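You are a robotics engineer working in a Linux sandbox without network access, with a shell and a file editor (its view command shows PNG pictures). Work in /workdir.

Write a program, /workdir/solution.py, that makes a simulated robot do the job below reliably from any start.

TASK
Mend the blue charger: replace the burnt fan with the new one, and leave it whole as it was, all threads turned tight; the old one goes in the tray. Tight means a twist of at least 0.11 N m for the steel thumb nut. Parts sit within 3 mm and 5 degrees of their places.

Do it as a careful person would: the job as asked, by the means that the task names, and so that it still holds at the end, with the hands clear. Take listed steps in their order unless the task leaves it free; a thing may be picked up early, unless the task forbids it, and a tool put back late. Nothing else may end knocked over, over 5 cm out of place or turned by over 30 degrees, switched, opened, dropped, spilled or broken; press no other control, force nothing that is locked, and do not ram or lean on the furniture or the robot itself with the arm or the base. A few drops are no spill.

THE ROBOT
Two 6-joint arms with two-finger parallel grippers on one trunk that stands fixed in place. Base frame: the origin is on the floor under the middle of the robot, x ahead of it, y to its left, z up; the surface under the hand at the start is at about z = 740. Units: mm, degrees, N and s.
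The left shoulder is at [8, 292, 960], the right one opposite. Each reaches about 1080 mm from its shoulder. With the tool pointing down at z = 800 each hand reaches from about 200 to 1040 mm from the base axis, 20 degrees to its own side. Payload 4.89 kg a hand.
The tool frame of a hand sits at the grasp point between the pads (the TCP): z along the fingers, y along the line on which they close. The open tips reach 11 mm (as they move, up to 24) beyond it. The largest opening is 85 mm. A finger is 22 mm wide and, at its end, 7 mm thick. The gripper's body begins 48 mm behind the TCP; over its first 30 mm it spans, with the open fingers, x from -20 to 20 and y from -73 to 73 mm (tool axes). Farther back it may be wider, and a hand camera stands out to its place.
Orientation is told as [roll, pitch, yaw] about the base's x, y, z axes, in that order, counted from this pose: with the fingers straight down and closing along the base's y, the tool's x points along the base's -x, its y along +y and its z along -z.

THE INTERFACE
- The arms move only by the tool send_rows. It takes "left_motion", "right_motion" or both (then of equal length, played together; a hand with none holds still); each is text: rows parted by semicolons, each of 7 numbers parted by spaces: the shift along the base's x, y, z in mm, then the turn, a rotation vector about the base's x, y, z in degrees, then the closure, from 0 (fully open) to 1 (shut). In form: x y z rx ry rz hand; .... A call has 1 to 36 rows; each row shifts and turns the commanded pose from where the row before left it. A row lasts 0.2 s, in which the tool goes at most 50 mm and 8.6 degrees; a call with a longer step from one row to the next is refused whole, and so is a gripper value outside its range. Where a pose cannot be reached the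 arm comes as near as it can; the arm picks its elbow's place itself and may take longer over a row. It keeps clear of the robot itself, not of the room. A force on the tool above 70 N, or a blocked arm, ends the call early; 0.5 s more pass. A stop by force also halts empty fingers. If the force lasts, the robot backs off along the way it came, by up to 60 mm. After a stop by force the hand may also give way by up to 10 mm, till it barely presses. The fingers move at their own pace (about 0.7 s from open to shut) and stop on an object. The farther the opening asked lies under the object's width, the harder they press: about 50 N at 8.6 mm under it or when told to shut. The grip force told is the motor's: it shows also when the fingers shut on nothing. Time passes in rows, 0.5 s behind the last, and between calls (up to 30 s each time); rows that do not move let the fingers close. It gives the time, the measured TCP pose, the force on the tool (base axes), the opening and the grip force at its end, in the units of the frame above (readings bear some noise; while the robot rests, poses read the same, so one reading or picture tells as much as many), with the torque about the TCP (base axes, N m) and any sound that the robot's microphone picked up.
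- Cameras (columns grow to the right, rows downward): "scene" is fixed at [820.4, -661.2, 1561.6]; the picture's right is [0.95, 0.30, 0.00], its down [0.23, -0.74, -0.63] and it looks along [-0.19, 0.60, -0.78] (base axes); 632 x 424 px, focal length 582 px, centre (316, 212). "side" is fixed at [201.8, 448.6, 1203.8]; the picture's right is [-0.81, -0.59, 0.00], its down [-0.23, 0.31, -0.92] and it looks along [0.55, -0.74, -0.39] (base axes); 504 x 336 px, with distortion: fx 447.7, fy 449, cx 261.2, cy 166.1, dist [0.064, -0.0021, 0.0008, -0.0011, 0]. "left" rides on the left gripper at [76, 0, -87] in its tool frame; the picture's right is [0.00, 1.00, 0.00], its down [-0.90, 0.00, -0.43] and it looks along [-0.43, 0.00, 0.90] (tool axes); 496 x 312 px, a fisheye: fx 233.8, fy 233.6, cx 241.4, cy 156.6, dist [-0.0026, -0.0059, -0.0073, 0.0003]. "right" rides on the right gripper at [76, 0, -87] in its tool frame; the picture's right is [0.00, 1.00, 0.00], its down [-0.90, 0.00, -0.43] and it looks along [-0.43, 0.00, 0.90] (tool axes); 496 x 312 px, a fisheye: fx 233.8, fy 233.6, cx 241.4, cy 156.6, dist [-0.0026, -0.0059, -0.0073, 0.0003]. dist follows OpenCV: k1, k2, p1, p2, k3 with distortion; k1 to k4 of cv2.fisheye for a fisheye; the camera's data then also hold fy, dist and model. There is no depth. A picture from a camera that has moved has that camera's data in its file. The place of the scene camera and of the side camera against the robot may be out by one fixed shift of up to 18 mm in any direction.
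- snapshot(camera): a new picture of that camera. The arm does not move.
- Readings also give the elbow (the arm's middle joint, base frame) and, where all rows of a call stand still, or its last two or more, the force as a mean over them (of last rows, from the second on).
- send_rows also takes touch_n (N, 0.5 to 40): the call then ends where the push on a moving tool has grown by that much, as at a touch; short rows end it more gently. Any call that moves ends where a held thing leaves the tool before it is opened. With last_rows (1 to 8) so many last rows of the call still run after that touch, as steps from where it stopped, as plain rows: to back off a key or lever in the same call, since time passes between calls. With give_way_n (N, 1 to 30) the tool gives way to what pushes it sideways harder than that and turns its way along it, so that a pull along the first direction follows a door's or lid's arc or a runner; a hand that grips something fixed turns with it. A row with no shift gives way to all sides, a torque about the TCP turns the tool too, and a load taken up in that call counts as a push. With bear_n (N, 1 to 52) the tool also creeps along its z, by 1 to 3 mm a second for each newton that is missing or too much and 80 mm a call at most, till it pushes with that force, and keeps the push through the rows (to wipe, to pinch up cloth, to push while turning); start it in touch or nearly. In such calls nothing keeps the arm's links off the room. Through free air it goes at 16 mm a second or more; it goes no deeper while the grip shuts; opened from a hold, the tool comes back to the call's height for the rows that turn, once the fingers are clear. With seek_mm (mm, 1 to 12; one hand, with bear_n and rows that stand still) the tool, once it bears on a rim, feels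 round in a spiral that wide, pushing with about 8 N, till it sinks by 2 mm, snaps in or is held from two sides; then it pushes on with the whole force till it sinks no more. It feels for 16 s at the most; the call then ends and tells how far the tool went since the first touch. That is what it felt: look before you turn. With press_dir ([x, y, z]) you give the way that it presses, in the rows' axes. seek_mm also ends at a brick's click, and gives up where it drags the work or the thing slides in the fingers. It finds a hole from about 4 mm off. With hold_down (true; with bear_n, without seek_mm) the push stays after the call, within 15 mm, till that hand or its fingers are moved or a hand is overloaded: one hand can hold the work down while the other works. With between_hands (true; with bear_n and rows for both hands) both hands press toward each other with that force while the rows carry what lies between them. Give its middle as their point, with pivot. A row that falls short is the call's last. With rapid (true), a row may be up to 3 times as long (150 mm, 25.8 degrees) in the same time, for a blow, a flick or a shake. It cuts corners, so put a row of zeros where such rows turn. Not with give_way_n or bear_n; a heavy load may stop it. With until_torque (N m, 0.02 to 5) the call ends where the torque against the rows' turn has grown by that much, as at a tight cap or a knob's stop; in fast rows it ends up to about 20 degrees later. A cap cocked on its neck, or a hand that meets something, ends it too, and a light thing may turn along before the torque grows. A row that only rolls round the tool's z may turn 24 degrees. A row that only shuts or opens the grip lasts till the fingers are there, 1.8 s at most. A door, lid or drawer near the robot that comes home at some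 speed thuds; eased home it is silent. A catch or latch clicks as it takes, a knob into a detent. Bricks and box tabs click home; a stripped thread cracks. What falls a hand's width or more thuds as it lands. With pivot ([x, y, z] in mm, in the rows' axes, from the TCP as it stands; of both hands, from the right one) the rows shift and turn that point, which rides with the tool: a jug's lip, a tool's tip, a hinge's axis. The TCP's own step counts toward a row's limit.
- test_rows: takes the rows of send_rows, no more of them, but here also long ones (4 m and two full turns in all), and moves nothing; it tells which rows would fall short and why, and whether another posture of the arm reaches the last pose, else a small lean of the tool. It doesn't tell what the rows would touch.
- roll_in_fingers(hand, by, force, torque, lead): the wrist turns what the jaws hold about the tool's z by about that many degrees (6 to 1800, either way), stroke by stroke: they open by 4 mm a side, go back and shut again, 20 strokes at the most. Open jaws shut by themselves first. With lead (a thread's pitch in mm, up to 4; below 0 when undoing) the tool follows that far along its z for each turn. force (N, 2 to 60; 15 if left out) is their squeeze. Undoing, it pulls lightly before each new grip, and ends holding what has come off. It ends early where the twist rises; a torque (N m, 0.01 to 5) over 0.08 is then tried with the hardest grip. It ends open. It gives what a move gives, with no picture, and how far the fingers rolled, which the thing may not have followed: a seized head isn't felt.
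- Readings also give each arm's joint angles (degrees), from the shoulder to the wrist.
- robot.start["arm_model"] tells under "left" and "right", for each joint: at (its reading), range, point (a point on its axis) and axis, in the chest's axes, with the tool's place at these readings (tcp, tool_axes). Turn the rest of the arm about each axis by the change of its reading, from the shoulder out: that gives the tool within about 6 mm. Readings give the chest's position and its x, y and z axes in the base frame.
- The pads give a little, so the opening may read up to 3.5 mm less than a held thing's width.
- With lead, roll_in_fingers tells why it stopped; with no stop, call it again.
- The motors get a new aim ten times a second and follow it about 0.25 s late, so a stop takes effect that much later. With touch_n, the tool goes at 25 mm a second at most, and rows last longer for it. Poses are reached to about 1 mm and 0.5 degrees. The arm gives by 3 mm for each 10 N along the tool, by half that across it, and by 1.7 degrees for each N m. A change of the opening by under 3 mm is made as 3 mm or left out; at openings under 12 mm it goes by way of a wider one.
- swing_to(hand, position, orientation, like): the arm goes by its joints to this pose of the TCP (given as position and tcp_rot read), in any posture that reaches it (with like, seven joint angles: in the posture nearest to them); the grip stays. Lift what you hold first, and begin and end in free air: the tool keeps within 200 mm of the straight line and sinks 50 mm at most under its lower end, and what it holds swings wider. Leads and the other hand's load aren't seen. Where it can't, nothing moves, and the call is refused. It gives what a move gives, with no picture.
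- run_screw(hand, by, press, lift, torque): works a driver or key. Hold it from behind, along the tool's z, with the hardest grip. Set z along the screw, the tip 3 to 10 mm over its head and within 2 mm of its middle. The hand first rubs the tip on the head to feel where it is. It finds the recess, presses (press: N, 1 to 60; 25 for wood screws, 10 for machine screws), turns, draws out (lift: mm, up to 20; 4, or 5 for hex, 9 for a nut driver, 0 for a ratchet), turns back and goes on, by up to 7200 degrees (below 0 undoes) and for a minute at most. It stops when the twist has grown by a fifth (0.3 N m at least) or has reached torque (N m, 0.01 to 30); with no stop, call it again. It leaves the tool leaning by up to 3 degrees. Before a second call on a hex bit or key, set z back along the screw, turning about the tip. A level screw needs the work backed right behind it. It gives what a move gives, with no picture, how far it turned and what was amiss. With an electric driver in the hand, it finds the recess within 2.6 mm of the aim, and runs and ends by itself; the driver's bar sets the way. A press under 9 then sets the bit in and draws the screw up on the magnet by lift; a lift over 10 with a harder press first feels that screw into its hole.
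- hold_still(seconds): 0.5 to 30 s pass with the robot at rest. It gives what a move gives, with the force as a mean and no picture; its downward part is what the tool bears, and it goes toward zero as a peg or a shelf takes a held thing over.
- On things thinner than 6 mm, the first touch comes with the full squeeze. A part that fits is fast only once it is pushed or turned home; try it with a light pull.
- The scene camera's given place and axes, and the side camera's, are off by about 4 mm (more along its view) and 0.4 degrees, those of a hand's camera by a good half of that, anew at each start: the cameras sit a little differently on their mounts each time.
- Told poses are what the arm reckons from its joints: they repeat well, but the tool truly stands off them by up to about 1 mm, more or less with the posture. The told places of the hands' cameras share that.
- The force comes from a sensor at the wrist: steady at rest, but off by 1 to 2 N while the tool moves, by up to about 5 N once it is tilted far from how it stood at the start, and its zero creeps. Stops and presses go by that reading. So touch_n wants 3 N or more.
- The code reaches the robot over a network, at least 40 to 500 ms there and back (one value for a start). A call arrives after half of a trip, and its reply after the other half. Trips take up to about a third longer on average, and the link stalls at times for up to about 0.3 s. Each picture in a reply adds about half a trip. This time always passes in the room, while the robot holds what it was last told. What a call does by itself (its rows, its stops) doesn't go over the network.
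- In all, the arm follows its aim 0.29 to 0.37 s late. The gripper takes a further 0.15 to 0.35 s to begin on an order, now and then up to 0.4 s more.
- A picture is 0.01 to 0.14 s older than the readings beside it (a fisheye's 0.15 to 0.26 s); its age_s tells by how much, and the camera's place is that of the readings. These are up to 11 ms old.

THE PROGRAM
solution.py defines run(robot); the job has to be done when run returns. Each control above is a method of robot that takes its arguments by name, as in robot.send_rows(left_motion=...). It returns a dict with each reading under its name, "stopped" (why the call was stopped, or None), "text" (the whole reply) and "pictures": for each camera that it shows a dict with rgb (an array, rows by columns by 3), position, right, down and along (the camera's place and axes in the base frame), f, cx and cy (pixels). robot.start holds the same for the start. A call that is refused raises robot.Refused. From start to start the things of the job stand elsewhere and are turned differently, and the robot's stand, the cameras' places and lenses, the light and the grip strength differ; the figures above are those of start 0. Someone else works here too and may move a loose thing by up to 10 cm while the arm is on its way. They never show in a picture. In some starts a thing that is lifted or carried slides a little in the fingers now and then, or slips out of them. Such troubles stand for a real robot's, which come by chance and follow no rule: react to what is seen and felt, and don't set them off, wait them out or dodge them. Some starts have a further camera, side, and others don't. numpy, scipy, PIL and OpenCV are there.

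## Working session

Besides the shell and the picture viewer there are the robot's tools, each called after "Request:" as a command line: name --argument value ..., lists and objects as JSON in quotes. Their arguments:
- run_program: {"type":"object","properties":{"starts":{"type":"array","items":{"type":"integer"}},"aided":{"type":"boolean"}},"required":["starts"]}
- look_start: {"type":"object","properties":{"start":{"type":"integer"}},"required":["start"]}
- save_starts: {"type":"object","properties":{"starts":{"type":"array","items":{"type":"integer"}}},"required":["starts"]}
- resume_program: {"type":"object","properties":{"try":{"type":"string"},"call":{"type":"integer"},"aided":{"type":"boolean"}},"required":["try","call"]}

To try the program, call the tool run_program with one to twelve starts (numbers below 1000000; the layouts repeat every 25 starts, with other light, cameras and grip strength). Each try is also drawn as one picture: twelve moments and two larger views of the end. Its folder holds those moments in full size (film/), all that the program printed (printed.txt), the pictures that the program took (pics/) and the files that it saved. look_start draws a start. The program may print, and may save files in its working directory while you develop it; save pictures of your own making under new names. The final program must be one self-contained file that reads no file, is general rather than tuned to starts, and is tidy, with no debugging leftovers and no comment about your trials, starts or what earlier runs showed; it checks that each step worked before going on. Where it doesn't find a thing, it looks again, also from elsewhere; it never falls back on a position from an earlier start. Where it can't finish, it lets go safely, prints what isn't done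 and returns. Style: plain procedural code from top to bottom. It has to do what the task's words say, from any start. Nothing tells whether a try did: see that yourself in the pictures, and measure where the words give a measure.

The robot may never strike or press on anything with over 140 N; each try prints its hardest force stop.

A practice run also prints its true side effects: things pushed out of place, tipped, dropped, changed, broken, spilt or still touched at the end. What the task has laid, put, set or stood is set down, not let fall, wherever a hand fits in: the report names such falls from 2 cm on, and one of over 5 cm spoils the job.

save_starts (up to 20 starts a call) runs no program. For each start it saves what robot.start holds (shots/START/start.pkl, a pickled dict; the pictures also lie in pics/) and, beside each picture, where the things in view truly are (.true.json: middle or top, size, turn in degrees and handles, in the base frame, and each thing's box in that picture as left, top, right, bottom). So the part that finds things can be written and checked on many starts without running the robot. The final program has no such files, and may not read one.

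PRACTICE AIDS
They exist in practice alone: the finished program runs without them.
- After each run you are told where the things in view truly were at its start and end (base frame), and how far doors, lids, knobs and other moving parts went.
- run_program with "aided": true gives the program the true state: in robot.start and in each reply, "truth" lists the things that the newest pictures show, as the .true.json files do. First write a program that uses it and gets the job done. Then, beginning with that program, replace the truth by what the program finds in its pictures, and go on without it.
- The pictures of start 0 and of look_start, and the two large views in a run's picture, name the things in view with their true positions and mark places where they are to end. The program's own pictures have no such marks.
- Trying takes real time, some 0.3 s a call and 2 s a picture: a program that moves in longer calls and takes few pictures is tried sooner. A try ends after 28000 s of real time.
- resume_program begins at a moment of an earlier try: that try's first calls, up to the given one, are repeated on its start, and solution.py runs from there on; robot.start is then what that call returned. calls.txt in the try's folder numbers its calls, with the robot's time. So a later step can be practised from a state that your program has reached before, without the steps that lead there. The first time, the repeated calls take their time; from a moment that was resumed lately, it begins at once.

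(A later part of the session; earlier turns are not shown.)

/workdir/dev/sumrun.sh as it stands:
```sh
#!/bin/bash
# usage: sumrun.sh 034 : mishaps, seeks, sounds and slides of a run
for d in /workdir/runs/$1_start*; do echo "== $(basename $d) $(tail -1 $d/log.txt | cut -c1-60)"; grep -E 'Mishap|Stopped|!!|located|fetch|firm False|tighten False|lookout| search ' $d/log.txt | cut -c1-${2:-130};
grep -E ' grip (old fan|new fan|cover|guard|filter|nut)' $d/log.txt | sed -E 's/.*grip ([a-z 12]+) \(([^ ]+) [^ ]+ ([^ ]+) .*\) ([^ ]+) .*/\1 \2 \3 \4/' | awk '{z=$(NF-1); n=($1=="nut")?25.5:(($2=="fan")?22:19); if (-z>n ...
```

Request:
run_program --starts '[501,502,503,504,505,506,507,508,509,510,511,512]'

```text
start 501: the program ran to its end; ended at 1431 s after 714 calls; force stops 0; side effects: none; picture: runs/043_start501/film.png
truly, at the start (base frame, mm): blue charger middle [657.0, -105.0, 795.0], turned -97.0 degrees; new fan middle [596.0, -268.0, 754.0], turned 53.0 degrees; white dust filter middle [657.0, -105.0, 828.0], turned -97.0 degrees; grey finger guard middle [657.0, -105.0, 837.0], turned -97.0 degrees; steel thumb nut middle [636.0, -77.0, 848.0], turned -97.0 degrees; steel thumb nut middle [679.0, -133.0, 848.0], turned -97.0 degrees; burnt fan middle [657.0, -109.0, 810.0], turned -97.0 degrees; tray top [659.0, 90.0, 746.0], turned -90.0 degrees; silver finned converter middle [644.0, 211.0, 752.0], turned 3.0 degrees; brown return box right front ear middle [556.0, 300.0, 741.0], turned to -0.0 degrees (shut 90.0, open 0.0); brown return box right side middle [626.0, 300.0, 741.0], turned to 0.0 degrees (shut 90.0, open 0.0); tray middle [659.0, 90.0, 754.0], turned -90.0 degrees; brown return box right back ear middle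 [693.0, 300.0, 741.0], turned to 0.0 degrees (shut 90.0, open 0.0); brown return box inner wall middle [513.0, 400.0, 741.0], turned to 0.0 degrees (shut 90.0, open 0.0); brown return box wall top middle [535.0, 400.0, 741.0], turned to -0.0 degrees (shut 90.0, open 0.0); brown return box front wall middle [557.0, 400.0, 741.0], turned to -0.0 degrees (shut 90.0, open 0.0)
truly, at the end (base frame, mm): blue charger middle [658.0, -105.0, 795.0], turned -97.0 degrees; new fan middle [657.0, -110.0, 810.0], turned -97.0 degrees; white dust filter middle [658.0, -105.0, 828.0], turned -97.0 degrees; grey finger guard middle [658.0, -105.0, 837.0], turned -97.0 degrees; steel thumb nut middle [636.0, -77.0, 848.0], turned -3.0 degrees; steel thumb nut middle [679.0, -133.0, 848.0], turned -3.0 degrees; burnt fan middle [659.0, 90.0, 758.0], turned -90.0 degrees; tray top [659.0, 90.0, 746.0], turned -90.0 degrees; tray middle [659.0, 90.0, 754.0], turned -90.0 degrees; silver finned converter middle [644.0, 211.0, 752.0], turned 3.0 degrees; brown return box inner wall middle [513.0, 400.0, 741.0], turned to 0.0 degrees (shut 90.0, open 0.0); brown return box left front ear middle [556.0, 501.0, 741.0], turned to -0.0 degrees (shut 90.0, open 0.0); brown return box wall top middle [535.0, 400.0, 741.0], turned to -0.0 degrees (shut 90.0, open 0.0); brown return box front wall middle [557.0, 400.0, 741.0], turned to -0.0 degrees (shut 90.0, open 0.0); brown return box right side middle [626.0, 300.0, 741.0], turned to 0.0 degrees (shut 90.0, open 0.0); brown return box right back ear middle [693.0, 300.0, 741.0], turned to 0.0 degrees (shut 90.0, open 0.0)
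truly, parts that move: brown return box right front ear turns from 90 (shut) to 0 (open) degrees: -0 at the start, -0 to -0 on the way, -0 at the end; brown return box right side turns from 90 (shut) to 0 (open) degrees: 0 at the start, 0 to 0 on the way, 0 at the end; brown return box right back ear turns from 90 (shut) to 0 (open) degrees: 0 at the start, 0 to 0 on the way, 0 at the end; brown return box inner wall turns from 90 (shut) to 0 (open) degrees: 0 at the start, 0 to 0 on the way, 0 at the end; brown return box wall top turns from 90 (shut) to 0 (open) degrees: -0 at the start, -0 to -0 on the way, -0 at the end; brown return box front wall turns from 90 (shut) to 0 (open) degrees: -0 at the start, -0 to -0 on the way, -0 at the end; brown return box left front ear turns from 90 (shut) to 0 (open) degrees: -0 at the start, -0 to -0 on the way, -0 at the end; brown return box left side turns from 90 (shut) to 0 (open) degrees: 0 at the start, 0 to 0 on the way, 0 at the end
Mishap: the nut 2 has moved.
Done: the new fan is in, both nuts are tight and the burnt fan is in the tray.

start 502: the program ran to its end; ended at 796 s after 402 calls; force stops 0; side effects: none; picture: runs/043_start502/film.png
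truly, at the start (base frame, mm): blue charger middle [630.0, -51.0, 795.0], turned -77.0 degrees; new fan middle [794.0, -9.0, 754.0], turned 57.0 degrees; white dust filter middle [630.0, -51.0, 828.0], turned -77.0 degrees; grey finger guard middle [630.0, -51.0, 837.0], turned -77.0 degrees; steel thumb nut middle [600.0, -33.0, 848.0], turned -77.0 degrees; steel thumb nut middle [660.0, -70.0, 848.0], turned -77.0 degrees; burnt fan middle [631.0, -56.0, 810.0], turned -77.0 degrees; tray top [710.0, 190.0, 746.0], turned -90.0 degrees; tray middle [710.0, 190.0, 754.0], turned -90.0 degrees; silver finned converter middle [694.0, 310.0, 752.0], turned 3.0 degrees; brown return box right front ear middle [607.0, 400.0, 741.0], turned to -0.0 degrees (shut 90.0, open 0.0); brown return box right side middle [676.0, 399.0, 741.0], turned to 0.0 degrees (shut 90.0, open 0.0); brown return box right back ear middle [743.0, 400.0, 741.0], turned to 0.0 degrees (shut 90.0, open 0.0); brown return box inner wall middle [563.0, 500.0, 741.0], turned to 0.0 degrees (shut 90.0, open 0.0); brown return box wall top middle [585.0, 500.0, 741.0], turned to -0.0 degrees (shut 90.0, open 0.0); brown return box front wall middle [608.0, 500.0, 741.0], turned to -0.0 degrees (shut 90.0, open 0.0)
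truly, at the end (base frame, mm): blue charger middle [629.0, -52.0, 795.0], turned -76.0 degrees; new fan middle [631.0, -57.0, 810.0], turned -76.0 degrees; white dust filter middle [630.0, -52.0, 828.0], turned -76.0 degrees; grey finger guard middle [630.0, -52.0, 837.0], turned -76.0 degrees; steel thumb nut middle [599.0, -34.0, 848.0], turned 141.0 degrees; steel thumb nut middle [659.0, -70.0, 848.0], turned -161.0 degrees; burnt fan middle [710.0, 190.0, 758.0], turned -90.0 degrees; tray top [710.0, 190.0, 746.0], turned -90.0 degrees; tray middle [710.0, 190.0, 754.0], turned -90.0 degrees; silver finned converter middle [694.0, 310.0, 752.0], turned 3.0 degrees; brown return box inner wall middle [563.0, 500.0, 741.0], turned to 0.0 degrees (shut 90.0, open 0.0); brown return box wall top middle [585.0, 500.0, 741.0], turned to -0.0 degrees (shut 90.0, open 0.0); brown return box right side middle [676.0, 399.0, 741.0], turned to 0.0 degrees (shut 90.0, open 0.0); brown return box right back ear middle [743.0, 400.0, 741.0], turned to 0.0 degrees (shut 90.0, open 0.0); brown return box front wall middle [608.0, 500.0, 741.0], turned to -0.0 degrees (shut 90.0, open 0.0); brown return box right front ear middle [607.0, 400.0, 741.0], turned to -0.0 degrees (shut 90.0, open 0.0)
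truly, parts that move: brown return box right front ear turns from 90 (shut) to 0 (open) degrees: -0 at the start, -0 to -0 on the way, -0 at the end; brown return box right side turns from 90 (shut) to 0 (open) degrees: 0 at the start, 0 to 0 on the way, 0 at the end; brown return box right back ear turns from 90 (shut) to 0 (open) degrees: 0 at the start, 0 to 0 on the way, 0 at the end; brown return box inner wall turns from 90 (shut) to 0 (open) degrees: 0 at the start, 0 to 0 on the way, 0 at the end; brown return box wall top turns from 90 (shut) to 0 (open) degrees: -0 at the start, -0 to -0 on the way, -0 at the end; brown return box front wall turns from 90 (shut) to 0 (open) degrees: -0 at the start, -0 to -0 on the way, -0 at the end; brown return box left front ear turns from 90 (shut) to 0 (open) degrees: -0 at the start, -0 to -0 on the way, -0 at the end; brown return box left side turns from 90 (shut) to 0 (open) degrees: 0 at the start, 0 to 0 on the way, 0 at the end
Done: the new fan is in, both nuts are tight and the burnt fan is in the tray.

start 503: the program ran to its end; ended at 1280 s after 578 calls; force stops 0; side effects: none; picture: runs/043_start503/film.png
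truly, at the start (base frame, mm): blue charger middle [738.0, -36.0, 795.0], turned -63.0 degrees; new fan middle [802.0, -218.0, 754.0], turned -68.0 degrees; white dust filter middle [738.0, -36.0, 828.0], turned -63.0 degrees; grey finger guard middle [738.0, -36.0, 837.0], turned -63.0 degrees; steel thumb nut middle [704.0, -25.0, 848.0], turned -63.0 degrees; steel thumb nut middle [771.0, -47.0, 848.0], turned -63.0 degrees; burnt fan middle [740.0, -40.0, 810.0], turned -63.0 degrees; tray top [810.0, 140.0, 746.0], turned -90.0 degrees; silver finned converter middle [794.0, 260.0, 752.0], turned 3.0 degrees; brown return box right front ear middle [707.0, 350.0, 741.0], turned to -0.0 degrees (shut 90.0, open 0.0); tray middle [810.0, 140.0, 754.0], turned -90.0 degrees; brown return box right side middle [776.0, 349.0, 741.0], turned to 0.0 degrees (shut 90.0, open 0.0); brown return box inner wall middle [663.0, 450.0, 741.0], turned to 0.0 degrees (shut 90.0, open 0.0); brown return box wall top middle [685.0, 450.0, 741.0], turned to -0.0 degrees (shut 90.0, open 0.0); brown return box front wall middle [708.0, 450.0, 741.0], turned to -0.0 degrees (shut 90.0, open 0.0); brown return box right back ear middle [843.0, 350.0, 741.0], turned to 0.0 degrees (shut 90.0, open 0.0)
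truly, at the end (base frame, mm): blue charger middle [738.0, -36.0, 795.0], turned -61.0 degrees; new fan middle [740.0, -39.0, 810.0], turned -61.0 degrees; white dust filter middle [738.0, -36.0, 828.0], turned -61.0 degrees; grey finger guard middle [738.0, -36.0, 837.0], turned -61.0 degrees; steel thumb nut middle [704.0, -26.0, 848.0], turned -62.0 degrees; steel thumb nut middle [772.0, -46.0, 848.0], turned -156.0 degrees; burnt fan middle [810.0, 140.0, 758.0], turned -91.0 degrees; tray top [810.0, 140.0, 746.0], turned -90.0 degrees; tray middle [810.0, 140.0, 754.0], turned -90.0 degrees; silver finned converter middle [794.0, 260.0, 752.0], turned 3.0 degrees; fan leaflet middle [1086.0, -28.0, 874.0], turned -105.0 degrees; brown return box right side middle [776.0, 349.0, 741.0], turned to 0.0 degrees (shut 90.0, open 0.0); brown return box right back ear middle [843.0, 350.0, 741.0], turned to 0.0 degrees (shut 90.0, open 0.0); brown return box right front ear middle [707.0, 350.0, 741.0], turned to -0.0 degrees (shut 90.0, open 0.0); brown return box right lid wing middle [909.0, 360.0, 741.0], turned to 0.0 degrees (shut 90.0, open 0.0); brown return box inner wall middle [663.0, 450.0, 741.0], turned to 0.0 degrees (shut 90.0, open 0.0)
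truly, parts that move: brown return box right front ear turns from 90 (shut) to 0 (open) degrees: -0 at the start, -0 to -0 on the way, -0 at the end; brown return box right side turns from 90 (shut) to 0 (open) degrees: 0 at the start, 0 to 0 on the way, 0 at the end; brown return box inner wall turns from 90 (shut) to 0 (open) degrees: 0 at the start, 0 to 0 on the way, 0 at the end; brown return box wall top turns from 90 (shut) to 0 (open) degrees: -0 at the start, -0 to -0 on the way, -0 at the end; brown return box front wall turns from 90 (shut) to 0 (open) degrees: -0 at the start, -0 to -0 on the way, -0 at the end; brown return box right back ear turns from 90 (shut) to 0 (open) degrees: 0 at the start, 0 to 0 on the way, 0 at the end; brown return box left front ear turns from 90 (shut) to 0 (open) degrees: -0 at the start, -0 to -0 on the way, -0 at the end; brown return box right lid wing turns from 90 (shut) to 0 (open) degrees: 0 at the start, 0 to 0 on the way, 0 at the end
Mishap: the nut 1 did not find its stud.
Done: the new fan is in, both nuts are tight and the burnt fan is in the tray.

start 504: the program ran to its end; ended at 850 s after 378 calls; force stops 0; side effects: none; picture: runs/043_start504/film.png
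truly, at the start (base frame, mm): blue charger middle [852.0, -175.0, 795.0], turned -28.0 degrees; new fan middle [738.0, -354.0, 754.0], turned 158.0 degrees; white dust filter middle [852.0, -175.0, 828.0], turned -28.0 degrees; grey finger guard middle [852.0, -175.0, 837.0], turned -28.0 degrees; steel thumb nut middle [818.0, -186.0, 848.0], turned -28.0 degrees; steel thumb nut middle [886.0, -165.0, 848.0], turned -28.0 degrees; burnt fan middle [856.0, -178.0, 810.0], turned -28.0 degrees; tray top [760.0, -10.0, 746.0], turned -90.0 degrees; brown return box right front ear middle [657.0, 200.0, 741.0], turned to -0.0 degrees (shut 90.0, open 0.0); brown return box inner wall middle [613.0, 300.0, 741.0], turned to 0.0 degrees (shut 90.0, open 0.0); brown return box wall top middle [635.0, 300.0, 741.0], turned to -0.0 degrees (shut 90.0, open 0.0); silver finned converter middle [744.0, 110.0, 752.0], turned 3.0 degrees; brown return box right side middle [726.0, 199.0, 741.0], turned to 0.0 degrees (shut 90.0, open 0.0); brown return box front wall middle [658.0, 300.0, 741.0], turned to -0.0 degrees (shut 90.0, open 0.0); brown return box middle [726.0, 300.0, 741.0], turned -90.0 degrees; brown return box right back ear middle [793.0, 200.0, 741.0], turned to 0.0 degrees (shut 90.0, open 0.0)
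truly, at the end (base frame, mm): blue charger middle [851.0, -176.0, 795.0], turned -28.0 degrees; new fan middle [856.0, -179.0, 810.0], turned -28.0 degrees; white dust filter middle [852.0, -177.0, 828.0], turned -28.0 degrees; grey finger guard middle [852.0, -177.0, 837.0], turned -28.0 degrees; steel thumb nut middle [818.0, -186.0, 848.0], turned 104.0 degrees; steel thumb nut middle [885.0, -166.0, 848.0], turned 106.0 degrees; burnt fan middle [759.0, -10.0, 758.0], turned -89.0 degrees; tray top [760.0, -10.0, 746.0], turned -90.0 degrees; tray middle [760.0, -10.0, 754.0], turned -90.0 degrees; silver finned converter middle [744.0, 110.0, 752.0], turned 3.0 degrees; brown return box right back ear middle [793.0, 200.0, 741.0], turned to 0.0 degrees (shut 90.0, open 0.0); brown return box right lid wing middle [859.0, 210.0, 741.0], turned to 0.0 degrees (shut 90.0, open 0.0); brown return box right side middle [726.0, 199.0, 741.0], turned to 0.0 degrees (shut 90.0, open 0.0); brown return box right front ear middle [657.0, 200.0, 741.0], turned to -0.0 degrees (shut 90.0, open 0.0); fan leaflet middle [1102.0, -187.0, 874.0], turned -99.0 degrees; brown return box back wall middle [794.0, 300.0, 741.0], turned to 0.0 degrees (shut 90.0, open 0.0)
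truly, parts that move: brown return box right front ear turns from 90 (shut) to 0 (open) degrees: -0 at the start, -0 to -0 on the way, -0 at the end; brown return box inner wall turns from 90 (shut) to 0 (open) degrees: 0 at the start, 0 to 0 on the way, 0 at the end; brown return box wall top turns from 90 (shut) to 0 (open) degrees: -0 at the start, -0 to -0 on the way, -0 at the end; brown return box right side turns from 90 (shut) to 0 (open) degrees: 0 at the start, 0 to 0 on the way, 0 at the end; brown return box front wall turns from 90 (shut) to 0 (open) degrees: -0 at the start, -0 to -0 on the way, -0 at the end; brown return box right back ear turns from 90 (shut) to 0 (open) degrees: 0 at the start, 0 to 0 on the way, 0 at the end; brown return box left front ear turns from 90 (shut) to 0 (open) degrees: -0 at the start, -0 to -0 on the way, -0 at the end; brown return box left side turns from 90 (shut) to 0 (open) degrees: 0 at the start, 0 to 0 on the way, 0 at the end
Done: the new fan is in, both nuts are tight and the burnt fan is in the tray.

start 505: the program ran to its end; ended at 758 s after 385 calls; force stops 0; side effects: none; picture: runs/043_start505/film.png
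truly, at the start (base frame, mm): blue charger middle [847.0, -6.0, 795.0], turned -78.0 degrees; new fan middle [684.0, 21.0, 754.0], turned -132.0 degrees; white dust filter middle [847.0, -6.0, 828.0], turned -78.0 degrees; grey finger guard middle [847.0, -6.0, 837.0], turned -78.0 degrees; steel thumb nut middle [817.0, 13.0, 848.0], turned -78.0 degrees; steel thumb nut middle [877.0, -25.0, 848.0], turned -78.0 degrees; burnt fan middle [848.0, -10.0, 810.0], turned -78.0 degrees; tray top [809.0, 190.0, 746.0], turned -90.0 degrees; brown return box right front ear middle [706.0, 400.0, 741.0], turned to -0.0 degrees (shut 90.0, open 0.0); brown return box inner wall middle [663.0, 500.0, 741.0], turned to 0.0 degrees (shut 90.0, open 0.0); brown return box wall top middle [685.0, 500.0, 741.0], turned to -0.0 degrees (shut 90.0, open 0.0); silver finned converter middle [794.0, 311.0, 752.0], turned 3.0 degrees; brown return box right side middle [776.0, 400.0, 741.0], turned to 0.0 degrees (shut 90.0, open 0.0); brown return box front wall middle [707.0, 500.0, 741.0], turned to -0.0 degrees (shut 90.0, open 0.0); brown return box middle [776.0, 500.0, 741.0], turned -90.0 degrees; brown return box right back ear middle [843.0, 400.0, 741.0], turned to 0.0 degrees (shut 90.0, open 0.0)
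truly, at the end (base frame, mm): blue charger middle [847.0, -6.0, 795.0], turned -78.0 degrees; new fan middle [848.0, -10.0, 810.0], turned -78.0 degrees; white dust filter middle [847.0, -7.0, 828.0], turned -78.0 degrees; grey finger guard middle [847.0, -6.0, 837.0], turned -78.0 degrees; steel thumb nut middle [817.0, 13.0, 848.0], turned -150.0 degrees; steel thumb nut middle [877.0, -25.0, 848.0], turned 81.0 degrees; burnt fan middle [808.0, 189.0, 758.0], turned -90.0 degrees; tray top [809.0, 190.0, 746.0], turned -90.0 degrees; tray middle [809.0, 190.0, 754.0], turned -90.0 degrees; silver finned converter middle [794.0, 311.0, 752.0], turned 3.0 degrees; fan leaflet middle [1066.0, 35.0, 874.0], turned -87.0 degrees; brown return box right side middle [776.0, 400.0, 741.0], turned to 0.0 degrees (shut 90.0, open 0.0); brown return box right back ear middle [843.0, 400.0, 741.0], turned to 0.0 degrees (shut 90.0, open 0.0); brown return box right front ear middle [706.0, 400.0, 741.0], turned to -0.0 degrees (shut 90.0, open 0.0); brown return box right lid wing middle [909.0, 410.0, 741.0], turned to 0.0 degrees (shut 90.0, open 0.0); brown return box inner wall middle [663.0, 500.0, 741.0], turned to 0.0 degrees (shut 90.0, open 0.0)
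truly, parts that move: brown return box right front ear turns from 90 (shut) to 0 (open) degrees: -0 at the start, -0 to -0 on the way, -0 at the end; brown return box inner wall turns from 90 (shut) to 0 (open) degrees: 0 at the start, 0 to 0 on the way, 0 at the end; brown return box wall top turns from 90 (shut) to 0 (open) degrees: -0 at the start, -0 to -0 on the way, -0 at the end; brown return box right side turns from 90 (shut) to 0 (open) degrees: 0 at the start, 0 to 0 on the way, 0 at the end; brown return box front wall turns from 90 (shut) to 0 (open) degrees: -0 at the start, -0 to -0 on the way, -0 at the end; brown return box right back ear turns from 90 (shut) to 0 (open) degrees: 0 at the start, 0 to 0 on the way, 0 at the end; brown return box left front ear turns from 90 (shut) to 0 (open) degrees: -0 at the start, -0 to -0 on the way, -0 at the end; brown return box right lid wing turns from 90 (shut) to 0 (open) degrees: 0 at the start, 0 to 0 on the way, 0 at the end
Done: the new fan is in, both nuts are tight and the burnt fan is in the tray.

start 506: the program ran to its end; ended at 747 s after 381 calls; force stops 0; side effects: none; picture: runs/043_start506/film.png
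truly, at the start (base frame, mm): blue charger middle [723.0, -79.0, 795.0], turned -124.0 degrees; new fan middle [900.0, -73.0, 754.0], turned 110.0 degrees; white dust filter middle [723.0, -79.0, 828.0], turned -124.0 degrees; grey finger guard middle [723.0, -79.0, 837.0], turned -124.0 degrees; steel thumb nut middle [717.0, -44.0, 848.0], turned -124.0 degrees; steel thumb nut middle [730.0, -114.0, 848.0], turned -124.0 degrees; burnt fan middle [721.0, -83.0, 810.0], turned -124.0 degrees; tray top [809.0, 90.0, 746.0], turned -90.0 degrees; brown return box right front ear middle [706.0, 300.0, 741.0], turned to -0.0 degrees (shut 90.0, open 0.0); silver finned converter middle [794.0, 211.0, 752.0], turned 3.0 degrees
truly, at the end (base frame, mm): blue charger middle [723.0, -79.0, 795.0], turned -124.0 degrees; new fan middle [721.0, -83.0, 810.0], turned -124.0 degrees; white dust filter middle [724.0, -79.0, 828.0], turned -124.0 degrees; grey finger guard middle [724.0, -79.0, 837.0], turned -124.0 degrees; steel thumb nut middle [717.0, -44.0, 848.0], turned -2.0 degrees; steel thumb nut middle [730.0, -114.0, 848.0], turned 141.0 degrees; burnt fan middle [810.0, 91.0, 758.0], turned -90.0 degrees; tray top [809.0, 90.0, 746.0], turned -90.0 degrees; tray middle [809.0, 90.0, 754.0], turned -90.0 degrees; silver finned converter middle [794.0, 211.0, 752.0], turned 3.0 degrees; fan leaflet middle [1061.0, -88.0, 874.0], turned -88.0 degrees; brown return box right side middle [776.0, 300.0, 741.0], turned to 0.0 degrees (shut 90.0, open 0.0); brown return box right back ear middle [843.0, 300.0, 741.0], turned to 0.0 degrees (shut 90.0, open 0.0); brown return box right front ear middle [706.0, 300.0, 741.0], turned to -0.0 degrees (shut 90.0,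 open 0.0); brown return box right lid wing middle [909.0, 310.0, 741.0], turned to 0.0 degrees (shut 90.0, open 0.0); brown return box inner wall middle [663.0, 400.0, 741.0], turned to 0.0 degrees (shut 90.0, open 0.0)
truly, parts that move: brown return box right front ear turns from 90 (shut) to 0 (open) degrees: -0 at the start, -0 to -0 on the way, -0 at the end; brown return box inner wall turns from 90 (shut) to 0 (open) degrees: 0 at the start, 0 to 0 on the way, 0 at the end; brown return box wall top turns from 90 (shut) to 0 (open) degrees: -0 at the start, -0 to -0 on the way, -0 at the end; brown return box left front ear turns from 90 (shut) to 0 (open) degrees: -0 at the start, -0 to -0 on the way, -0 at the end; brown return box front wall turns from 90 (shut) to 0 (open) degrees: -0 at the start, -0 to -0 on the way, -0 at the end; brown return box right side turns from 90 (shut) to 0 (open) degrees: 0 at the start, 0 to 0 on the way, 0 at the end; brown return box right back ear turns from 90 (shut) to 0 (open) degrees: 0 at the start, 0 to 0 on the way, 0 at the end; brown return box right lid wing turns from 90 (shut) to 0 (open) degrees: 0 at the start, 0 to 0 on the way, 0 at the end
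Done: the new fan is in, both nuts are tight and the burnt fan is in the tray.

start 507: the program ran to its end; ended at 767 s after 383 calls; force stops 0; side effects: none; picture: runs/043_start507/film.png
truly, at the start (base frame, mm): blue charger middle [592.0, -107.0, 795.0], turned -97.0 degrees; new fan middle [741.0, -92.0, 754.0], turned 103.0 degrees; white dust filter middle [592.0, -107.0, 828.0], turned -97.0 degrees; grey finger guard middle [592.0, -107.0, 837.0], turned -97.0 degrees; steel thumb nut middle [570.0, -79.0, 848.0], turned -97.0 degrees; steel thumb nut middle [614.0, -135.0, 848.0], turned -97.0 degrees; burnt fan middle [591.0, -111.0, 810.0], turned -97.0 degrees; tray top [660.0, 90.0, 746.0], turned -90.0 degrees; silver finned converter middle [644.0, 210.0, 752.0], turned 3.0 degrees; tray middle [660.0, 90.0, 754.0], turned -90.0 degrees; brown return box right side middle [626.0, 299.0, 741.0], turned to 0.0 degrees (shut 90.0, open 0.0); brown return box right front ear middle [557.0, 300.0, 741.0], turned to -0.0 degrees (shut 90.0, open 0.0); brown return box right back ear middle [693.0, 300.0, 741.0], turned to 0.0 degrees (shut 90.0, open 0.0); brown return box right lid wing middle [759.0, 310.0, 741.0], turned to 0.0 degrees (shut 90.0, open 0.0); brown return box middle [626.0, 400.0, 741.0], turned -90.0 degrees; brown return box front wall middle [558.0, 400.0, 741.0], turned to -0.0 degrees (shut 90.0, open 0.0)
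truly, at the end (base frame, mm): blue charger middle [592.0, -107.0, 795.0], turned -97.0 degrees; new fan middle [592.0, -111.0, 810.0], turned -97.0 degrees; white dust filter middle [593.0, -107.0, 828.0], turned -97.0 degrees; grey finger guard middle [593.0, -107.0, 837.0], turned -97.0 degrees; steel thumb nut middle [570.0, -79.0, 848.0], turned -2.0 degrees; steel thumb nut middle [614.0, -135.0, 848.0], turned 163.0 degrees; burnt fan middle [659.0, 91.0, 758.0], turned -90.0 degrees; tray top [660.0, 90.0, 746.0], turned -90.0 degrees; tray middle [660.0, 90.0, 754.0], turned -90.0 degrees; silver finned converter middle [644.0, 210.0, 752.0], turned 3.0 degrees; fan leaflet middle [916.0, -93.0, 874.0], turned -95.0 degrees; brown return box inner wall middle [513.0, 400.0, 741.0], turned to 0.0 degrees (shut 90.0, open 0.0); brown return box left front ear middle [557.0, 500.0, 741.0], turned to -0.0 degrees (shut 90.0, open 0.0); brown return box wall top middle [535.0, 400.0, 741.0], turned to -0.0 degrees (shut 90.0, open 0.0); brown return box front wall middle [558.0, 400.0, 741.0], turned to -0.0 degrees (shut 90.0, open 0.0); brown return box right side middle [626.0, 299.0, 741.0], turned to 0.0 degrees (shut 90.0, open 0.0)
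truly, parts that move: brown return box right side turns from 90 (shut) to 0 (open) degrees: 0 at the start, 0 to 0 on the way, 0 at the end; brown return box right front ear turns from 90 (shut) to 0 (open) degrees: -0 at the start, -0 to -0 on the way, -0 at the end; brown return box right back ear turns from 90 (shut) to 0 (open) degrees: 0 at the start, 0 to 0 on the way, 0 at the end; brown return box right lid wing turns from 90 (shut) to 0 (open) degrees: 0 at the start, 0 to 0 on the way, 0 at the end; brown return box front wall turns from 90 (shut) to 0 (open) degrees: -0 at the start, -0 to -0 on the way, -0 at the end; brown return box inner wall turns from 90 (shut) to 0 (open) degrees: 0 at the start, 0 to 0 on the way, 0 at the end; brown return box left front ear turns from 90 (shut) to 0 (open) degrees: -0 at the start, -0 to -0 on the way, -0 at the end; brown return box wall top turns from 90 (shut) to 0 (open) degrees: -0 at the start, -0 to -0 on the way, -0 at the end
Done: the new fan is in, both nuts are tight and the burnt fan is in the tray.

start 508: the program ran to its end; ended at 830 s after 407 calls; force stops 0; side effects: none; picture: runs/043_start508/film.png
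truly, at the start (base frame, mm): blue charger middle [814.0, -48.0, 795.0], turned -103.0 degrees; new fan middle [637.0, 1.0, 754.0], turned -144.0 degrees; white dust filter middle [814.0, -48.0, 828.0], turned -103.0 degrees; grey finger guard middle [814.0, -48.0, 837.0], turned -103.0 degrees; steel thumb nut middle [795.0, -18.0, 848.0], turned -103.0 degrees; steel thumb nut middle [833.0, -78.0, 848.0], turned -103.0 degrees; burnt fan middle [813.0, -53.0, 810.0], turned -103.0 degrees; tray top [710.0, 140.0, 746.0], turned -90.0 degrees; silver finned converter middle [694.0, 260.0, 752.0], turned 3.0 degrees; tray middle [710.0, 140.0, 754.0], turned -90.0 degrees; brown return box right front ear middle [607.0, 350.0, 741.0], turned to -0.0 degrees (shut 90.0, open 0.0); brown return box right side middle [676.0, 349.0, 741.0], turned to 0.0 degrees (shut 90.0, open 0.0); brown return box right back ear middle [743.0, 350.0, 741.0], turned to 0.0 degrees (shut 90.0, open 0.0); brown return box wall top middle [585.0, 450.0, 741.0], turned to -0.0 degrees (shut 90.0, open 0.0); brown return box front wall middle [608.0, 450.0, 741.0], turned to -0.0 degrees (shut 90.0, open 0.0); brown return box inner wall middle [563.0, 450.0, 741.0], turned to 0.0 degrees (shut 90.0, open 0.0)
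truly, at the end (base frame, mm): blue charger middle [814.0, -49.0, 795.0], turned -103.0 degrees; new fan middle [814.0, -53.0, 810.0], turned -103.0 degrees; white dust filter middle [815.0, -49.0, 828.0], turned -103.0 degrees; grey finger guard middle [815.0, -49.0, 837.0], turned -103.0 degrees; steel thumb nut middle [796.0, -19.0, 848.0], turned 0.0 degrees; steel thumb nut middle [833.0, -79.0, 848.0], turned 21.0 degrees; burnt fan middle [709.0, 139.0, 758.0], turned -90.0 degrees; tray top [710.0, 140.0, 746.0], turned -90.0 degrees; tray middle [710.0, 140.0, 754.0], turned -90.0 degrees; silver finned converter middle [694.0, 260.0, 752.0], turned 3.0 degrees; brown return box inner wall middle [563.0, 450.0, 741.0], turned to 0.0 degrees (shut 90.0, open 0.0); brown return box wall top middle [585.0, 450.0, 741.0], turned to -0.0 degrees (shut 90.0, open 0.0); brown return box right side middle [676.0, 349.0, 741.0], turned to 0.0 degrees (shut 90.0, open 0.0); brown return box right back ear middle [743.0, 350.0, 741.0], turned to 0.0 degrees (shut 90.0, open 0.0); brown return box front wall middle [608.0, 450.0, 741.0], turned to -0.0 degrees (shut 90.0, open 0.0); fan leaflet middle [1033.0, -20.0, 874.0], turned -89.0 degrees
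truly, parts that move: brown return box right front ear turns from 90 (shut) to 0 (open) degrees: -0 at the start, -0 to -0 on the way, -0 at the end; brown return box right side turns from 90 (shut) to 0 (open) degrees: 0 at the start, 0 to 0 on the way, 0 at the end; brown return box right back ear turns from 90 (shut) to 0 (open) degrees: 0 at the start, 0 to 0 on the way, 0 at the end; brown return box wall top turns from 90 (shut) to 0 (open) degrees: -0 at the start, -0 to -0 on the way, -0 at the end; brown return box front wall turns from 90 (shut) to 0 (open) degrees: -0 at the start, -0 to -0 on the way, -0 at the end; brown return box inner wall turns from 90 (shut) to 0 (open) degrees: 0 at the start, 0 to 0 on the way, 0 at the end; brown return box left front ear turns from 90 (shut) to 0 (open) degrees: -0 at the start, -0 to -0 on the way, -0 at the end; brown return box left side turns from 90 (shut) to 0 (open) degrees: 0 at the start, 0 to 0 on the way, 0 at the end
Done: the new fan is in, both nuts are tight and the burnt fan is in the tray.

start 509: the program ran to its end; ended at 776 s after 395 calls; force stops 0; side effects: none; picture: runs/043_start509/film.png
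truly, at the start (base frame, mm): blue charger middle [824.0, -26.0, 795.0], turned -48.0 degrees; new fan middle [582.0, -191.0, 754.0], turned 3.0 degrees; white dust filter middle [824.0, -26.0, 828.0], turned -48.0 degrees; grey finger guard middle [824.0, -26.0, 837.0], turned -48.0 degrees; steel thumb nut middle [789.0, -24.0, 848.0], turned -48.0 degrees; steel thumb nut middle [859.0, -28.0, 848.0], turned -48.0 degrees; burnt fan middle [827.0, -29.0, 810.0], turned -48.0 degrees; tray top [619.0, 41.0, 746.0], turned -10.0 degrees; silver finned converter middle [694.0, 311.0, 752.0], turned 3.0 degrees; brown return box right side middle [676.0, 400.0, 741.0], turned to 0.0 degrees (shut 90.0, open 0.0); brown return box right front ear middle [606.0, 400.0, 741.0], turned to -0.0 degrees (shut 90.0, open 0.0); brown return box right back ear middle [743.0, 400.0, 741.0], turned to 0.0 degrees (shut 90.0, open 0.0); tray middle [619.0, 41.0, 754.0], turned -10.0 degrees; brown return box right lid wing middle [809.0, 410.0, 741.0], turned to 0.0 degrees (shut 90.0, open 0.0); brown return box middle [676.0, 500.0, 741.0], turned -90.0 degrees; brown return box front wall middle [607.0, 500.0, 741.0], turned to -0.0 degrees (shut 90.0, open 0.0)
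truly, at the end (base frame, mm): blue charger middle [824.0, -27.0, 795.0], turned -48.0 degrees; new fan middle [827.0, -30.0, 810.0], turned -47.0 degrees; white dust filter middle [824.0, -27.0, 828.0], turned -47.0 degrees; grey finger guard middle [824.0, -27.0, 837.0], turned -48.0 degrees; steel thumb nut middle [789.0, -25.0, 848.0], turned 75.0 degrees; steel thumb nut middle [859.0, -28.0, 848.0], turned -126.0 degrees; burnt fan middle [620.0, 42.0, 758.0], turned -10.0 degrees; tray top [619.0, 41.0, 746.0], turned -10.0 degrees; tray middle [619.0, 41.0, 754.0], turned -10.0 degrees; brown return box inner wall middle [563.0, 500.0, 741.0], turned to 0.0 degrees (shut 90.0, open 0.0); brown return box wall top middle [585.0, 500.0, 741.0], turned to -0.0 degrees (shut 90.0, open 0.0); silver finned converter middle [694.0, 311.0, 752.0], turned 3.0 degrees; brown return box front wall middle [607.0, 500.0, 741.0], turned to -0.0 degrees (shut 90.0, open 0.0); brown return box right front ear middle [606.0, 400.0, 741.0], turned to -0.0 degrees (shut 90.0, open 0.0); brown return box left front ear middle [606.0, 601.0, 741.0], turned to -0.0 degrees (shut 90.0, open 0.0); brown return box middle [676.0, 500.0, 741.0], turned -90.0 degrees
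truly, parts that move: brown return box right side turns from 90 (shut) to 0 (open) degrees: 0 at the start, 0 to 0 on the way, 0 at the end; brown return box right front ear turns from 90 (shut) to 0 (open) degrees: -0 at the start, -0 to -0 on the way, -0 at the end; brown return box right back ear turns from 90 (shut) to 0 (open) degrees: 0 at the start, 0 to 0 on the way, 0 at the end; brown return box right lid wing turns from 90 (shut) to 0 (open) degrees: 0 at the start, 0 to 0 on the way, 0 at the end; brown return box front wall turns from 90 (shut) to 0 (open) degrees: -0 at the start, -0 to -0 on the way, -0 at the end; brown return box inner wall turns from 90 (shut) to 0 (open) degrees: 0 at the start, 0 to 0 on the way, 0 at the end; brown return box wall top turns from 90 (shut) to 0 (open) degrees: -0 at the start, -0 to -0 on the way, -0 at the end; brown return box left front ear turns from 90 (shut) to 0 (open) degrees: -0 at the start, -0 to -0 on the way, -0 at the end
Done: the new fan is in, both nuts are tight and the burnt fan is in the tray.

start 510: the program ran to its end; ended at 706 s after 369 calls; force stops 0; side effects: none; picture: runs/043_start510/film.png
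truly, at the start (base frame, mm): blue charger middle [781.0, -80.0, 795.0], turned -137.0 degrees; new fan middle [594.0, -83.0, 754.0], turned -164.0 degrees; white dust filter middle [781.0, -80.0, 828.0], turned -137.0 degrees; grey finger guard middle [781.0, -80.0, 837.0], turned -137.0 degrees; steel thumb nut middle [782.0, -45.0, 848.0], turned -137.0 degrees; steel thumb nut middle [780.0, -116.0, 848.0], turned -137.0 degrees; burnt fan middle [778.0, -83.0, 810.0], turned -137.0 degrees; tray top [710.0, 140.0, 746.0], turned -90.0 degrees; silver finned converter middle [694.0, 260.0, 752.0], turned 3.0 degrees; tray middle [710.0, 140.0, 754.0], turned -90.0 degrees; brown return box right front ear middle [607.0, 350.0, 741.0], turned to -0.0 degrees (shut 90.0, open 0.0); brown return box right side middle [676.0, 349.0, 741.0], turned to 0.0 degrees (shut 90.0, open 0.0); brown return box inner wall middle [563.0, 450.0, 741.0], turned to 0.0 degrees (shut 90.0, open 0.0); brown return box right back ear middle [743.0, 350.0, 741.0], turned to 0.0 degrees (shut 90.0, open 0.0); brown return box wall top middle [585.0, 450.0, 741.0], turned to -0.0 degrees (shut 90.0, open 0.0); brown return box front wall middle [608.0, 450.0, 741.0], turned to -0.0 degrees (shut 90.0, open 0.0)
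truly, at the end (base frame, mm): blue charger middle [781.0, -80.0, 795.0], turned -137.0 degrees; new fan middle [778.0, -84.0, 810.0], turned -137.0 degrees; white dust filter middle [782.0, -80.0, 828.0], turned -137.0 degrees; grey finger guard middle [782.0, -80.0, 837.0], turned -137.0 degrees; steel thumb nut middle [782.0, -45.0, 848.0], turned -31.0 degrees; steel thumb nut middle [780.0, -116.0, 848.0], turned 80.0 degrees; burnt fan middle [709.0, 140.0, 758.0], turned -90.0 degrees; tray top [710.0, 140.0, 746.0], turned -90.0 degrees; tray middle [710.0, 140.0, 754.0], turned -90.0 degrees; silver finned converter middle [694.0, 260.0, 752.0], turned 3.0 degrees; brown return box inner wall middle [563.0, 450.0, 741.0], turned to 0.0 degrees (shut 90.0, open 0.0); brown return box right side middle [676.0, 349.0, 741.0], turned to 0.0 degrees (shut 90.0, open 0.0); brown return box right back ear middle [743.0, 350.0, 741.0], turned to 0.0 degrees (shut 90.0, open 0.0); brown return box wall top middle [585.0, 450.0, 741.0], turned to -0.0 degrees (shut 90.0, open 0.0); brown return box front wall middle [608.0, 450.0, 741.0], turned to -0.0 degrees (shut 90.0, open 0.0); brown return box right front ear middle [607.0, 350.0, 741.0], turned to -0.0 degrees (shut 90.0, open 0.0)
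truly, parts that move: brown return box right front ear turns from 90 (shut) to 0 (open) degrees: -0 at the start, -0 to -0 on the way, -0 at the end; brown return box right side turns from 90 (shut) to 0 (open) degrees: 0 at the start, 0 to 0 on the way, 0 at the end; brown return box inner wall turns from 90 (shut) to 0 (open) degrees: 0 at the start, 0 to 0 on the way, 0 at the end; brown return box right back ear turns from 90 (shut) to 0 (open) degrees: 0 at the start, 0 to 0 on the way, 0 at the end; brown return box wall top turns from 90 (shut) to 0 (open) degrees: -0 at the start, -0 to -0 on the way, -0 at the end; brown return box front wall turns from 90 (shut) to 0 (open) degrees: -0 at the start, -0 to -0 on the way, -0 at the end; brown return box left front ear turns from 90 (shut) to 0 (open) degrees: -0 at the start, -0 to -0 on the way, -0 at the end; brown return box left side turns from 90 (shut) to 0 (open) degrees: 0 at the start, 0 to 0 on the way, 0 at the end
Done: the new fan is in, both nuts are tight and the burnt fan is in the tray.

start 511: the program ran to its end; ended at 945 s after 472 calls; force stops 0; side effects: none; picture: runs/043_start511/film.png
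truly, at the start (base frame, mm): blue charger middle [849.0, -62.0, 795.0], turned -118.0 degrees; new fan middle [909.0, -224.0, 754.0], turned 82.0 degrees; white dust filter middle [849.0, -62.0, 828.0], turned -118.0 degrees; grey finger guard middle [849.0, -62.0, 837.0], turned -118.0 degrees; steel thumb nut middle [838.0, -28.0, 848.0], turned -118.0 degrees; steel thumb nut middle [859.0, -95.0, 848.0], turned -118.0 degrees; burnt fan middle [846.0, -66.0, 810.0], turned -118.0 degrees; tray top [860.0, 140.0, 746.0], turned -90.0 degrees; brown return box right front ear middle [757.0, 350.0, 741.0], turned to -0.0 degrees (shut 90.0, open 0.0); brown return box inner wall middle [713.0, 450.0, 741.0], turned to 0.0 degrees (shut 90.0, open 0.0); brown return box wall top middle [735.0, 450.0, 741.0], turned to -0.0 degrees (shut 90.0, open 0.0); brown return box front wall middle [758.0, 450.0, 741.0], turned to -0.0 degrees (shut 90.0, open 0.0); brown return box right side middle [826.0, 349.0, 741.0], turned to 0.0 degrees (shut 90.0, open 0.0); silver finned converter middle [844.0, 260.0, 752.0], turned 3.0 degrees; brown return box middle [826.0, 450.0, 741.0], turned -90.0 degrees; brown return box right back ear middle [893.0, 350.0, 741.0], turned to 0.0 degrees (shut 90.0, open 0.0)
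truly, at the end (base frame, mm): blue charger middle [849.0, -62.0, 795.0], turned -118.0 degrees; new fan middle [847.0, -67.0, 810.0], turned -118.0 degrees; white dust filter middle [849.0, -63.0, 828.0], turned -118.0 degrees; grey finger guard middle [849.0, -63.0, 837.0], turned -118.0 degrees; steel thumb nut middle [839.0, -28.0, 848.0], turned -125.0 degrees; steel thumb nut middle [859.0, -96.0, 848.0], turned 18.0 degrees; burnt fan middle [859.0, 138.0, 758.0], turned -90.0 degrees; tray top [859.0, 140.0, 746.0], turned -90.0 degrees; tray middle [859.0, 140.0, 754.0], turned -90.0 degrees; silver finned converter middle [844.0, 260.0, 752.0], turned 3.0 degrees; brown return box right side middle [826.0, 349.0, 741.0], turned to 0.0 degrees (shut 90.0, open 0.0); brown return box right back ear middle [893.0, 350.0, 741.0], turned to 0.0 degrees (shut 90.0, open 0.0); brown return box right front ear middle [757.0, 350.0, 741.0], turned to -0.0 degrees (shut 90.0, open 0.0); brown return box right lid wing middle [959.0, 360.0, 741.0], turned to 0.0 degrees (shut 90.0, open 0.0); fan leaflet middle [1208.0, -37.0, 874.0], turned -91.0 degrees; brown return box inner wall middle [713.0, 450.0, 741.0], turned to 0.0 degrees (shut 90.0, open 0.0)
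truly, parts that move: brown return box right front ear turns from 90 (shut) to 0 (open) degrees: -0 at the start, -0 to -0 on the way, -0 at the end; brown return box inner wall turns from 90 (shut) to 0 (open) degrees: 0 at the start, 0 to 0 on the way, 0 at the end; brown return box wall top turns from 90 (shut) to 0 (open) degrees: -0 at the start, -0 to -0 on the way, -0 at the end; brown return box front wall turns from 90 (shut) to 0 (open) degrees: -0 at the start, -0 to -0 on the way, -0 at the end; brown return box right side turns from 90 (shut) to 0 (open) degrees: 0 at the start, 0 to 0 on the way, 0 at the end; brown return box right back ear turns from 90 (shut) to 0 (open) degrees: 0 at the start, 0 to 0 on the way, 0 at the end; brown return box right lid wing turns from 90 (shut) to 0 (open) degrees: 0 at the start, 0 to 0 on the way, 0 at the end; brown return box back wall turns from 90 (shut) to 0 (open) degrees: 0 at the start, 0 to 0 on the way, 0 at the end
Mishap: the nut 1 has moved.
Done: the new fan is in, both nuts are tight and the burnt fan is in the tray.

start 512: the program ran to its end; ended at 851 s after 382 calls; force stops 0; side effects: none; picture: runs/043_start512/film.png
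truly, at the start (base frame, mm): blue charger middle [823.0, -130.0, 795.0], turned -93.0 degrees; new fan middle [636.0, 13.0, 754.0], turned 82.0 degrees; white dust filter middle [823.0, -130.0, 828.0], turned -93.0 degrees; grey finger guard middle [823.0, -130.0, 837.0], turned -93.0 degrees; steel thumb nut middle [799.0, -103.0, 848.0], turned -93.0 degrees; steel thumb nut middle [846.0, -156.0, 848.0], turned -93.0 degrees; burnt fan middle [822.0, -134.0, 810.0], turned -93.0 degrees; tray top [760.0, 140.0, 746.0], turned -90.0 degrees; brown return box right front ear middle [657.0, 350.0, 741.0], turned to -0.0 degrees (shut 90.0, open 0.0); silver finned converter middle [744.0, 260.0, 752.0], turned 3.0 degrees; brown return box right side middle [726.0, 349.0, 741.0], turned to 0.0 degrees (shut 90.0, open 0.0); tray middle [760.0, 140.0, 754.0], turned -90.0 degrees; brown return box inner wall middle [613.0, 450.0, 741.0], turned to 0.0 degrees (shut 90.0, open 0.0); brown return box wall top middle [635.0, 450.0, 741.0], turned to -0.0 degrees (shut 90.0, open 0.0); brown return box front wall middle [658.0, 450.0, 741.0], turned to -0.0 degrees (shut 90.0, open 0.0)
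truly, at the end (base frame, mm): blue charger middle [821.0, -130.0, 795.0], turned -93.0 degrees; new fan middle [821.0, -134.0, 810.0], turned -93.0 degrees; white dust filter middle [821.0, -130.0, 828.0], turned -93.0 degrees; grey finger guard middle [821.0, -130.0, 837.0], turned -93.0 degrees; steel thumb nut middle [798.0, -103.0, 848.0], turned 137.0 degrees; steel thumb nut middle [845.0, -156.0, 848.0], turned 172.0 degrees; burnt fan middle [759.0, 141.0, 758.0], turned -89.0 degrees; tray top [760.0, 140.0, 746.0], turned -90.0 degrees; tray middle [760.0, 140.0, 754.0], turned -90.0 degrees; silver finned converter middle [744.0, 260.0, 752.0], turned 3.0 degrees; fan leaflet middle [1048.0, -3.0, 874.0], turned -89.0 degrees; brown return box right side middle [726.0, 349.0, 741.0], turned to 0.0 degrees (shut 90.0, open 0.0); brown return box right back ear middle [793.0, 350.0, 741.0], turned to 0.0 degrees (shut 90.0, open 0.0); brown return box right front ear middle [657.0, 350.0, 741.0], turned to -0.0 degrees (shut 90.0, open 0.0); brown return box inner wall middle [613.0, 450.0, 741.0], turned to 0.0 degrees (shut 90.0, open 0.0); brown return box right lid wing middle [859.0, 360.0, 741.0], turned to 0.0 degrees (shut 90.0, open 0.0)
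truly, parts that move: brown return box right front ear turns from 90 (shut) to 0 (open) degrees: -0 at the start, -0 to -0 on the way, -0 at the end; brown return box right side turns from 90 (shut) to 0 (open) degrees: 0 at the start, 0 to 0 on the way, 0 at the end; brown return box inner wall turns from 90 (shut) to 0 (open) degrees: 0 at the start, 0 to 0 on the way, 0 at the end; brown return box wall top turns from 90 (shut) to 0 (open) degrees: -0 at the start, -0 to -0 on the way, -0 at the end; brown return box front wall turns from 90 (shut) to 0 (open) degrees: -0 at the start, -0 to -0 on the way, -0 at the end; brown return box left front ear turns from 90 (shut) to 0 (open) degrees: -0 at the start, -0 to -0 on the way, -0 at the end; brown return box left side turns from 90 (shut) to 0 (open) degrees: 0 at the start, 0 to 0 on the way, 0 at the end; brown return box right back ear turns from 90 (shut) to 0 (open) degrees: 0 at the start, 0 to 0 on the way, 0 at the end
Done: the new fan is in, both nuts are tight and the burnt fan is in the tray.
```

```bash
cd /workdir/dev; ./sumrun.sh 043 150
```

```text
== 043_start501 1427s c712 p156 PRINT Done: the new fan is in, both nuts are
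 655s c301 p46 PRINT Mishap: the nut 2 has moved.
 726s c345 p63 located nut 2 (719.5 -224.5 750.0 | 151.1) 90.00
 726s c345 p63 fetch nut 2 (736.1 -224.5 767.7 | -0.0) 10.00 (-13.3 0.0 -20.3 | -180.0) (90, 10.0) -30.35 22.29
 832s c401 p80 located nut 2 (542.3 3.6 750.0 | -36.0) 90.00
 832s c401 p80 fetch nut 2 (548.0 -0.5 766.1 | -36.0) 0.00 (-7.0 0.0 -16.1 | 0.0) (90, 0.0) -24.00 36.40
 938s c461 p97 located nut 2 (551.0 -68.3 750.0 | 145.1) 90.00
 938s c461 p97 fetch nut 2 (558.0 -69.0 766.1 | -6.0) 0.00 (-7.0 0.0 -16.1 | -151.1) (90, 0.0) -24.00 25.54
1045s c522 p114 located nut 2 (538.7 -130.0 750.0 | 139.1) 90.00
1045s c522 p114 fetch nut 2 (545.5 -131.5 766.1 | -12.0) 0.00 (-7.0 0.0 -16.1 | -151.1) (90, 0.0) -24.00 31.93
1148s c579 p131 located nut 2 (750.4 -239.5 750.0 | -120.0) 90.00
1148s c579 p131 fetch nut 2 (765.3 -248.1 768.5 | 150.0) 20.00 (9.8 0.0 -23.2 | 90.0) (0, 62.0) 7.10 56.94
1268s c641 p148 located nut 2 (540.0 -210.0 742.0 | 0.0) 0.00
== 043_start502  792s c400 p54 PRINT Done: the new fan is in, both nuts are 
 667s c340 p49 !! None stopped in row 2 (right hand): it sank and bears again, or is held from two sides; the commanded pose is now the measured one [
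== 043_start503 1275s c576 p109 PRINT Done: the new fan is in, both nuts are
 506s c215 p39 !! None stopped in row 2 (right hand): it sank and bears again, or is held from two sides; the commanded pose is now the measured one [
 552s c240 p45 PRINT Mishap: the nut 1 did not find its stud.
 648s c289 p62 located nut 1 (647.6 -133.8 750.0 | 24.0) 90.00
 648s c289 p62 fetch nut 1 (654.0 -131.0 766.1 | 24.0) 0.00 (-7.0 0.0 -16.1 | 0.0) (90, 0.0) -24.00 43.38
 768s c347 p79 located nut 1 (842.1 -131.8 750.0 | -36.0) 90.00
 768s c347 p79 fetch nut 1 (832.0 -145.7 768.5 | 54.0) 20.00 (9.8 0.0 -23.2 | -90.0) (0, 62.0) 7.10 9.45
 889s c405 p96 located nut 1 (799.0 -148.5 742.0 | 180.0) 0.00
 947s c433 p100 !! None stopped in row 2 (right hand): it sank and bears again, or is held from two sides; the commanded pose is now the measured one 
slid[nut 1 -0.1 -32.3 0.00] slid[nut 1 -0.1 -32.2 0.00] 
== 043_start504  845s c376 p54 PRINT Done: the new fan is in, both nuts are 
 707s c316 p49 !! None stopped in row 2 (right hand): it sank and bears again, or is held from two sides; the commanded pose is now the measured one [
== 043_start505  755s c383 p54 PRINT Done: the new fan is in, both nuts are 
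== 043_start506  744s c379 p53 PRINT Done: the new fan is in, both nuts are 
slid[cover -0.0 -25.1 0.00] slid[cover -0.1 -24.9 0.00] slid[old fan -0.4 -25.6 0.00] slid[old fan -0.2 -25.4 0.00] 
== 043_start507  764s c381 p52 PRINT Done: the new fan is in, both nuts are 
== 043_start508  826s c405 p53 PRINT Done: the new fan is in, both nuts are 
== 043_start509  772s c393 p52 PRINT Done: the new fan is in, both nuts are 
 596s c296 p44 tighten False 99.90
== 043_start510  703s c367 p53 PRINT Done: the new fan is in, both nuts are 
 322s c155 p25 search tray (710.0 137.5 742.0 | 90.0) 0.62
== 043_start511  941s c470 p87 PRINT Done: the new fan is in, both nuts are 
 474s c223 p41 PRINT Mishap: the nut 1 has moved.
 536s c267 p58 located nut 1 (718.8 77.6 750.0 | -94.9) 90.00
 536s c267 p58 fetch nut 1 (711.9 93.3 768.5 | -66.0) 20.00 (9.8 0.0 -23.2 | 0.0) (0, 62.0) 7.10 53.78
 635s c326 p75 located nut 1 (820.5 -208.5 742.0 | -90.0) 0.00
== 043_start512  847s c380 p53 PRINT Done: the new fan is in, both nuts are 
 710s c323 p48 !! None stopped in row 2 (right hand): it sank and bears again, or is held from two sides; the commanded pose is now the measured one [
```

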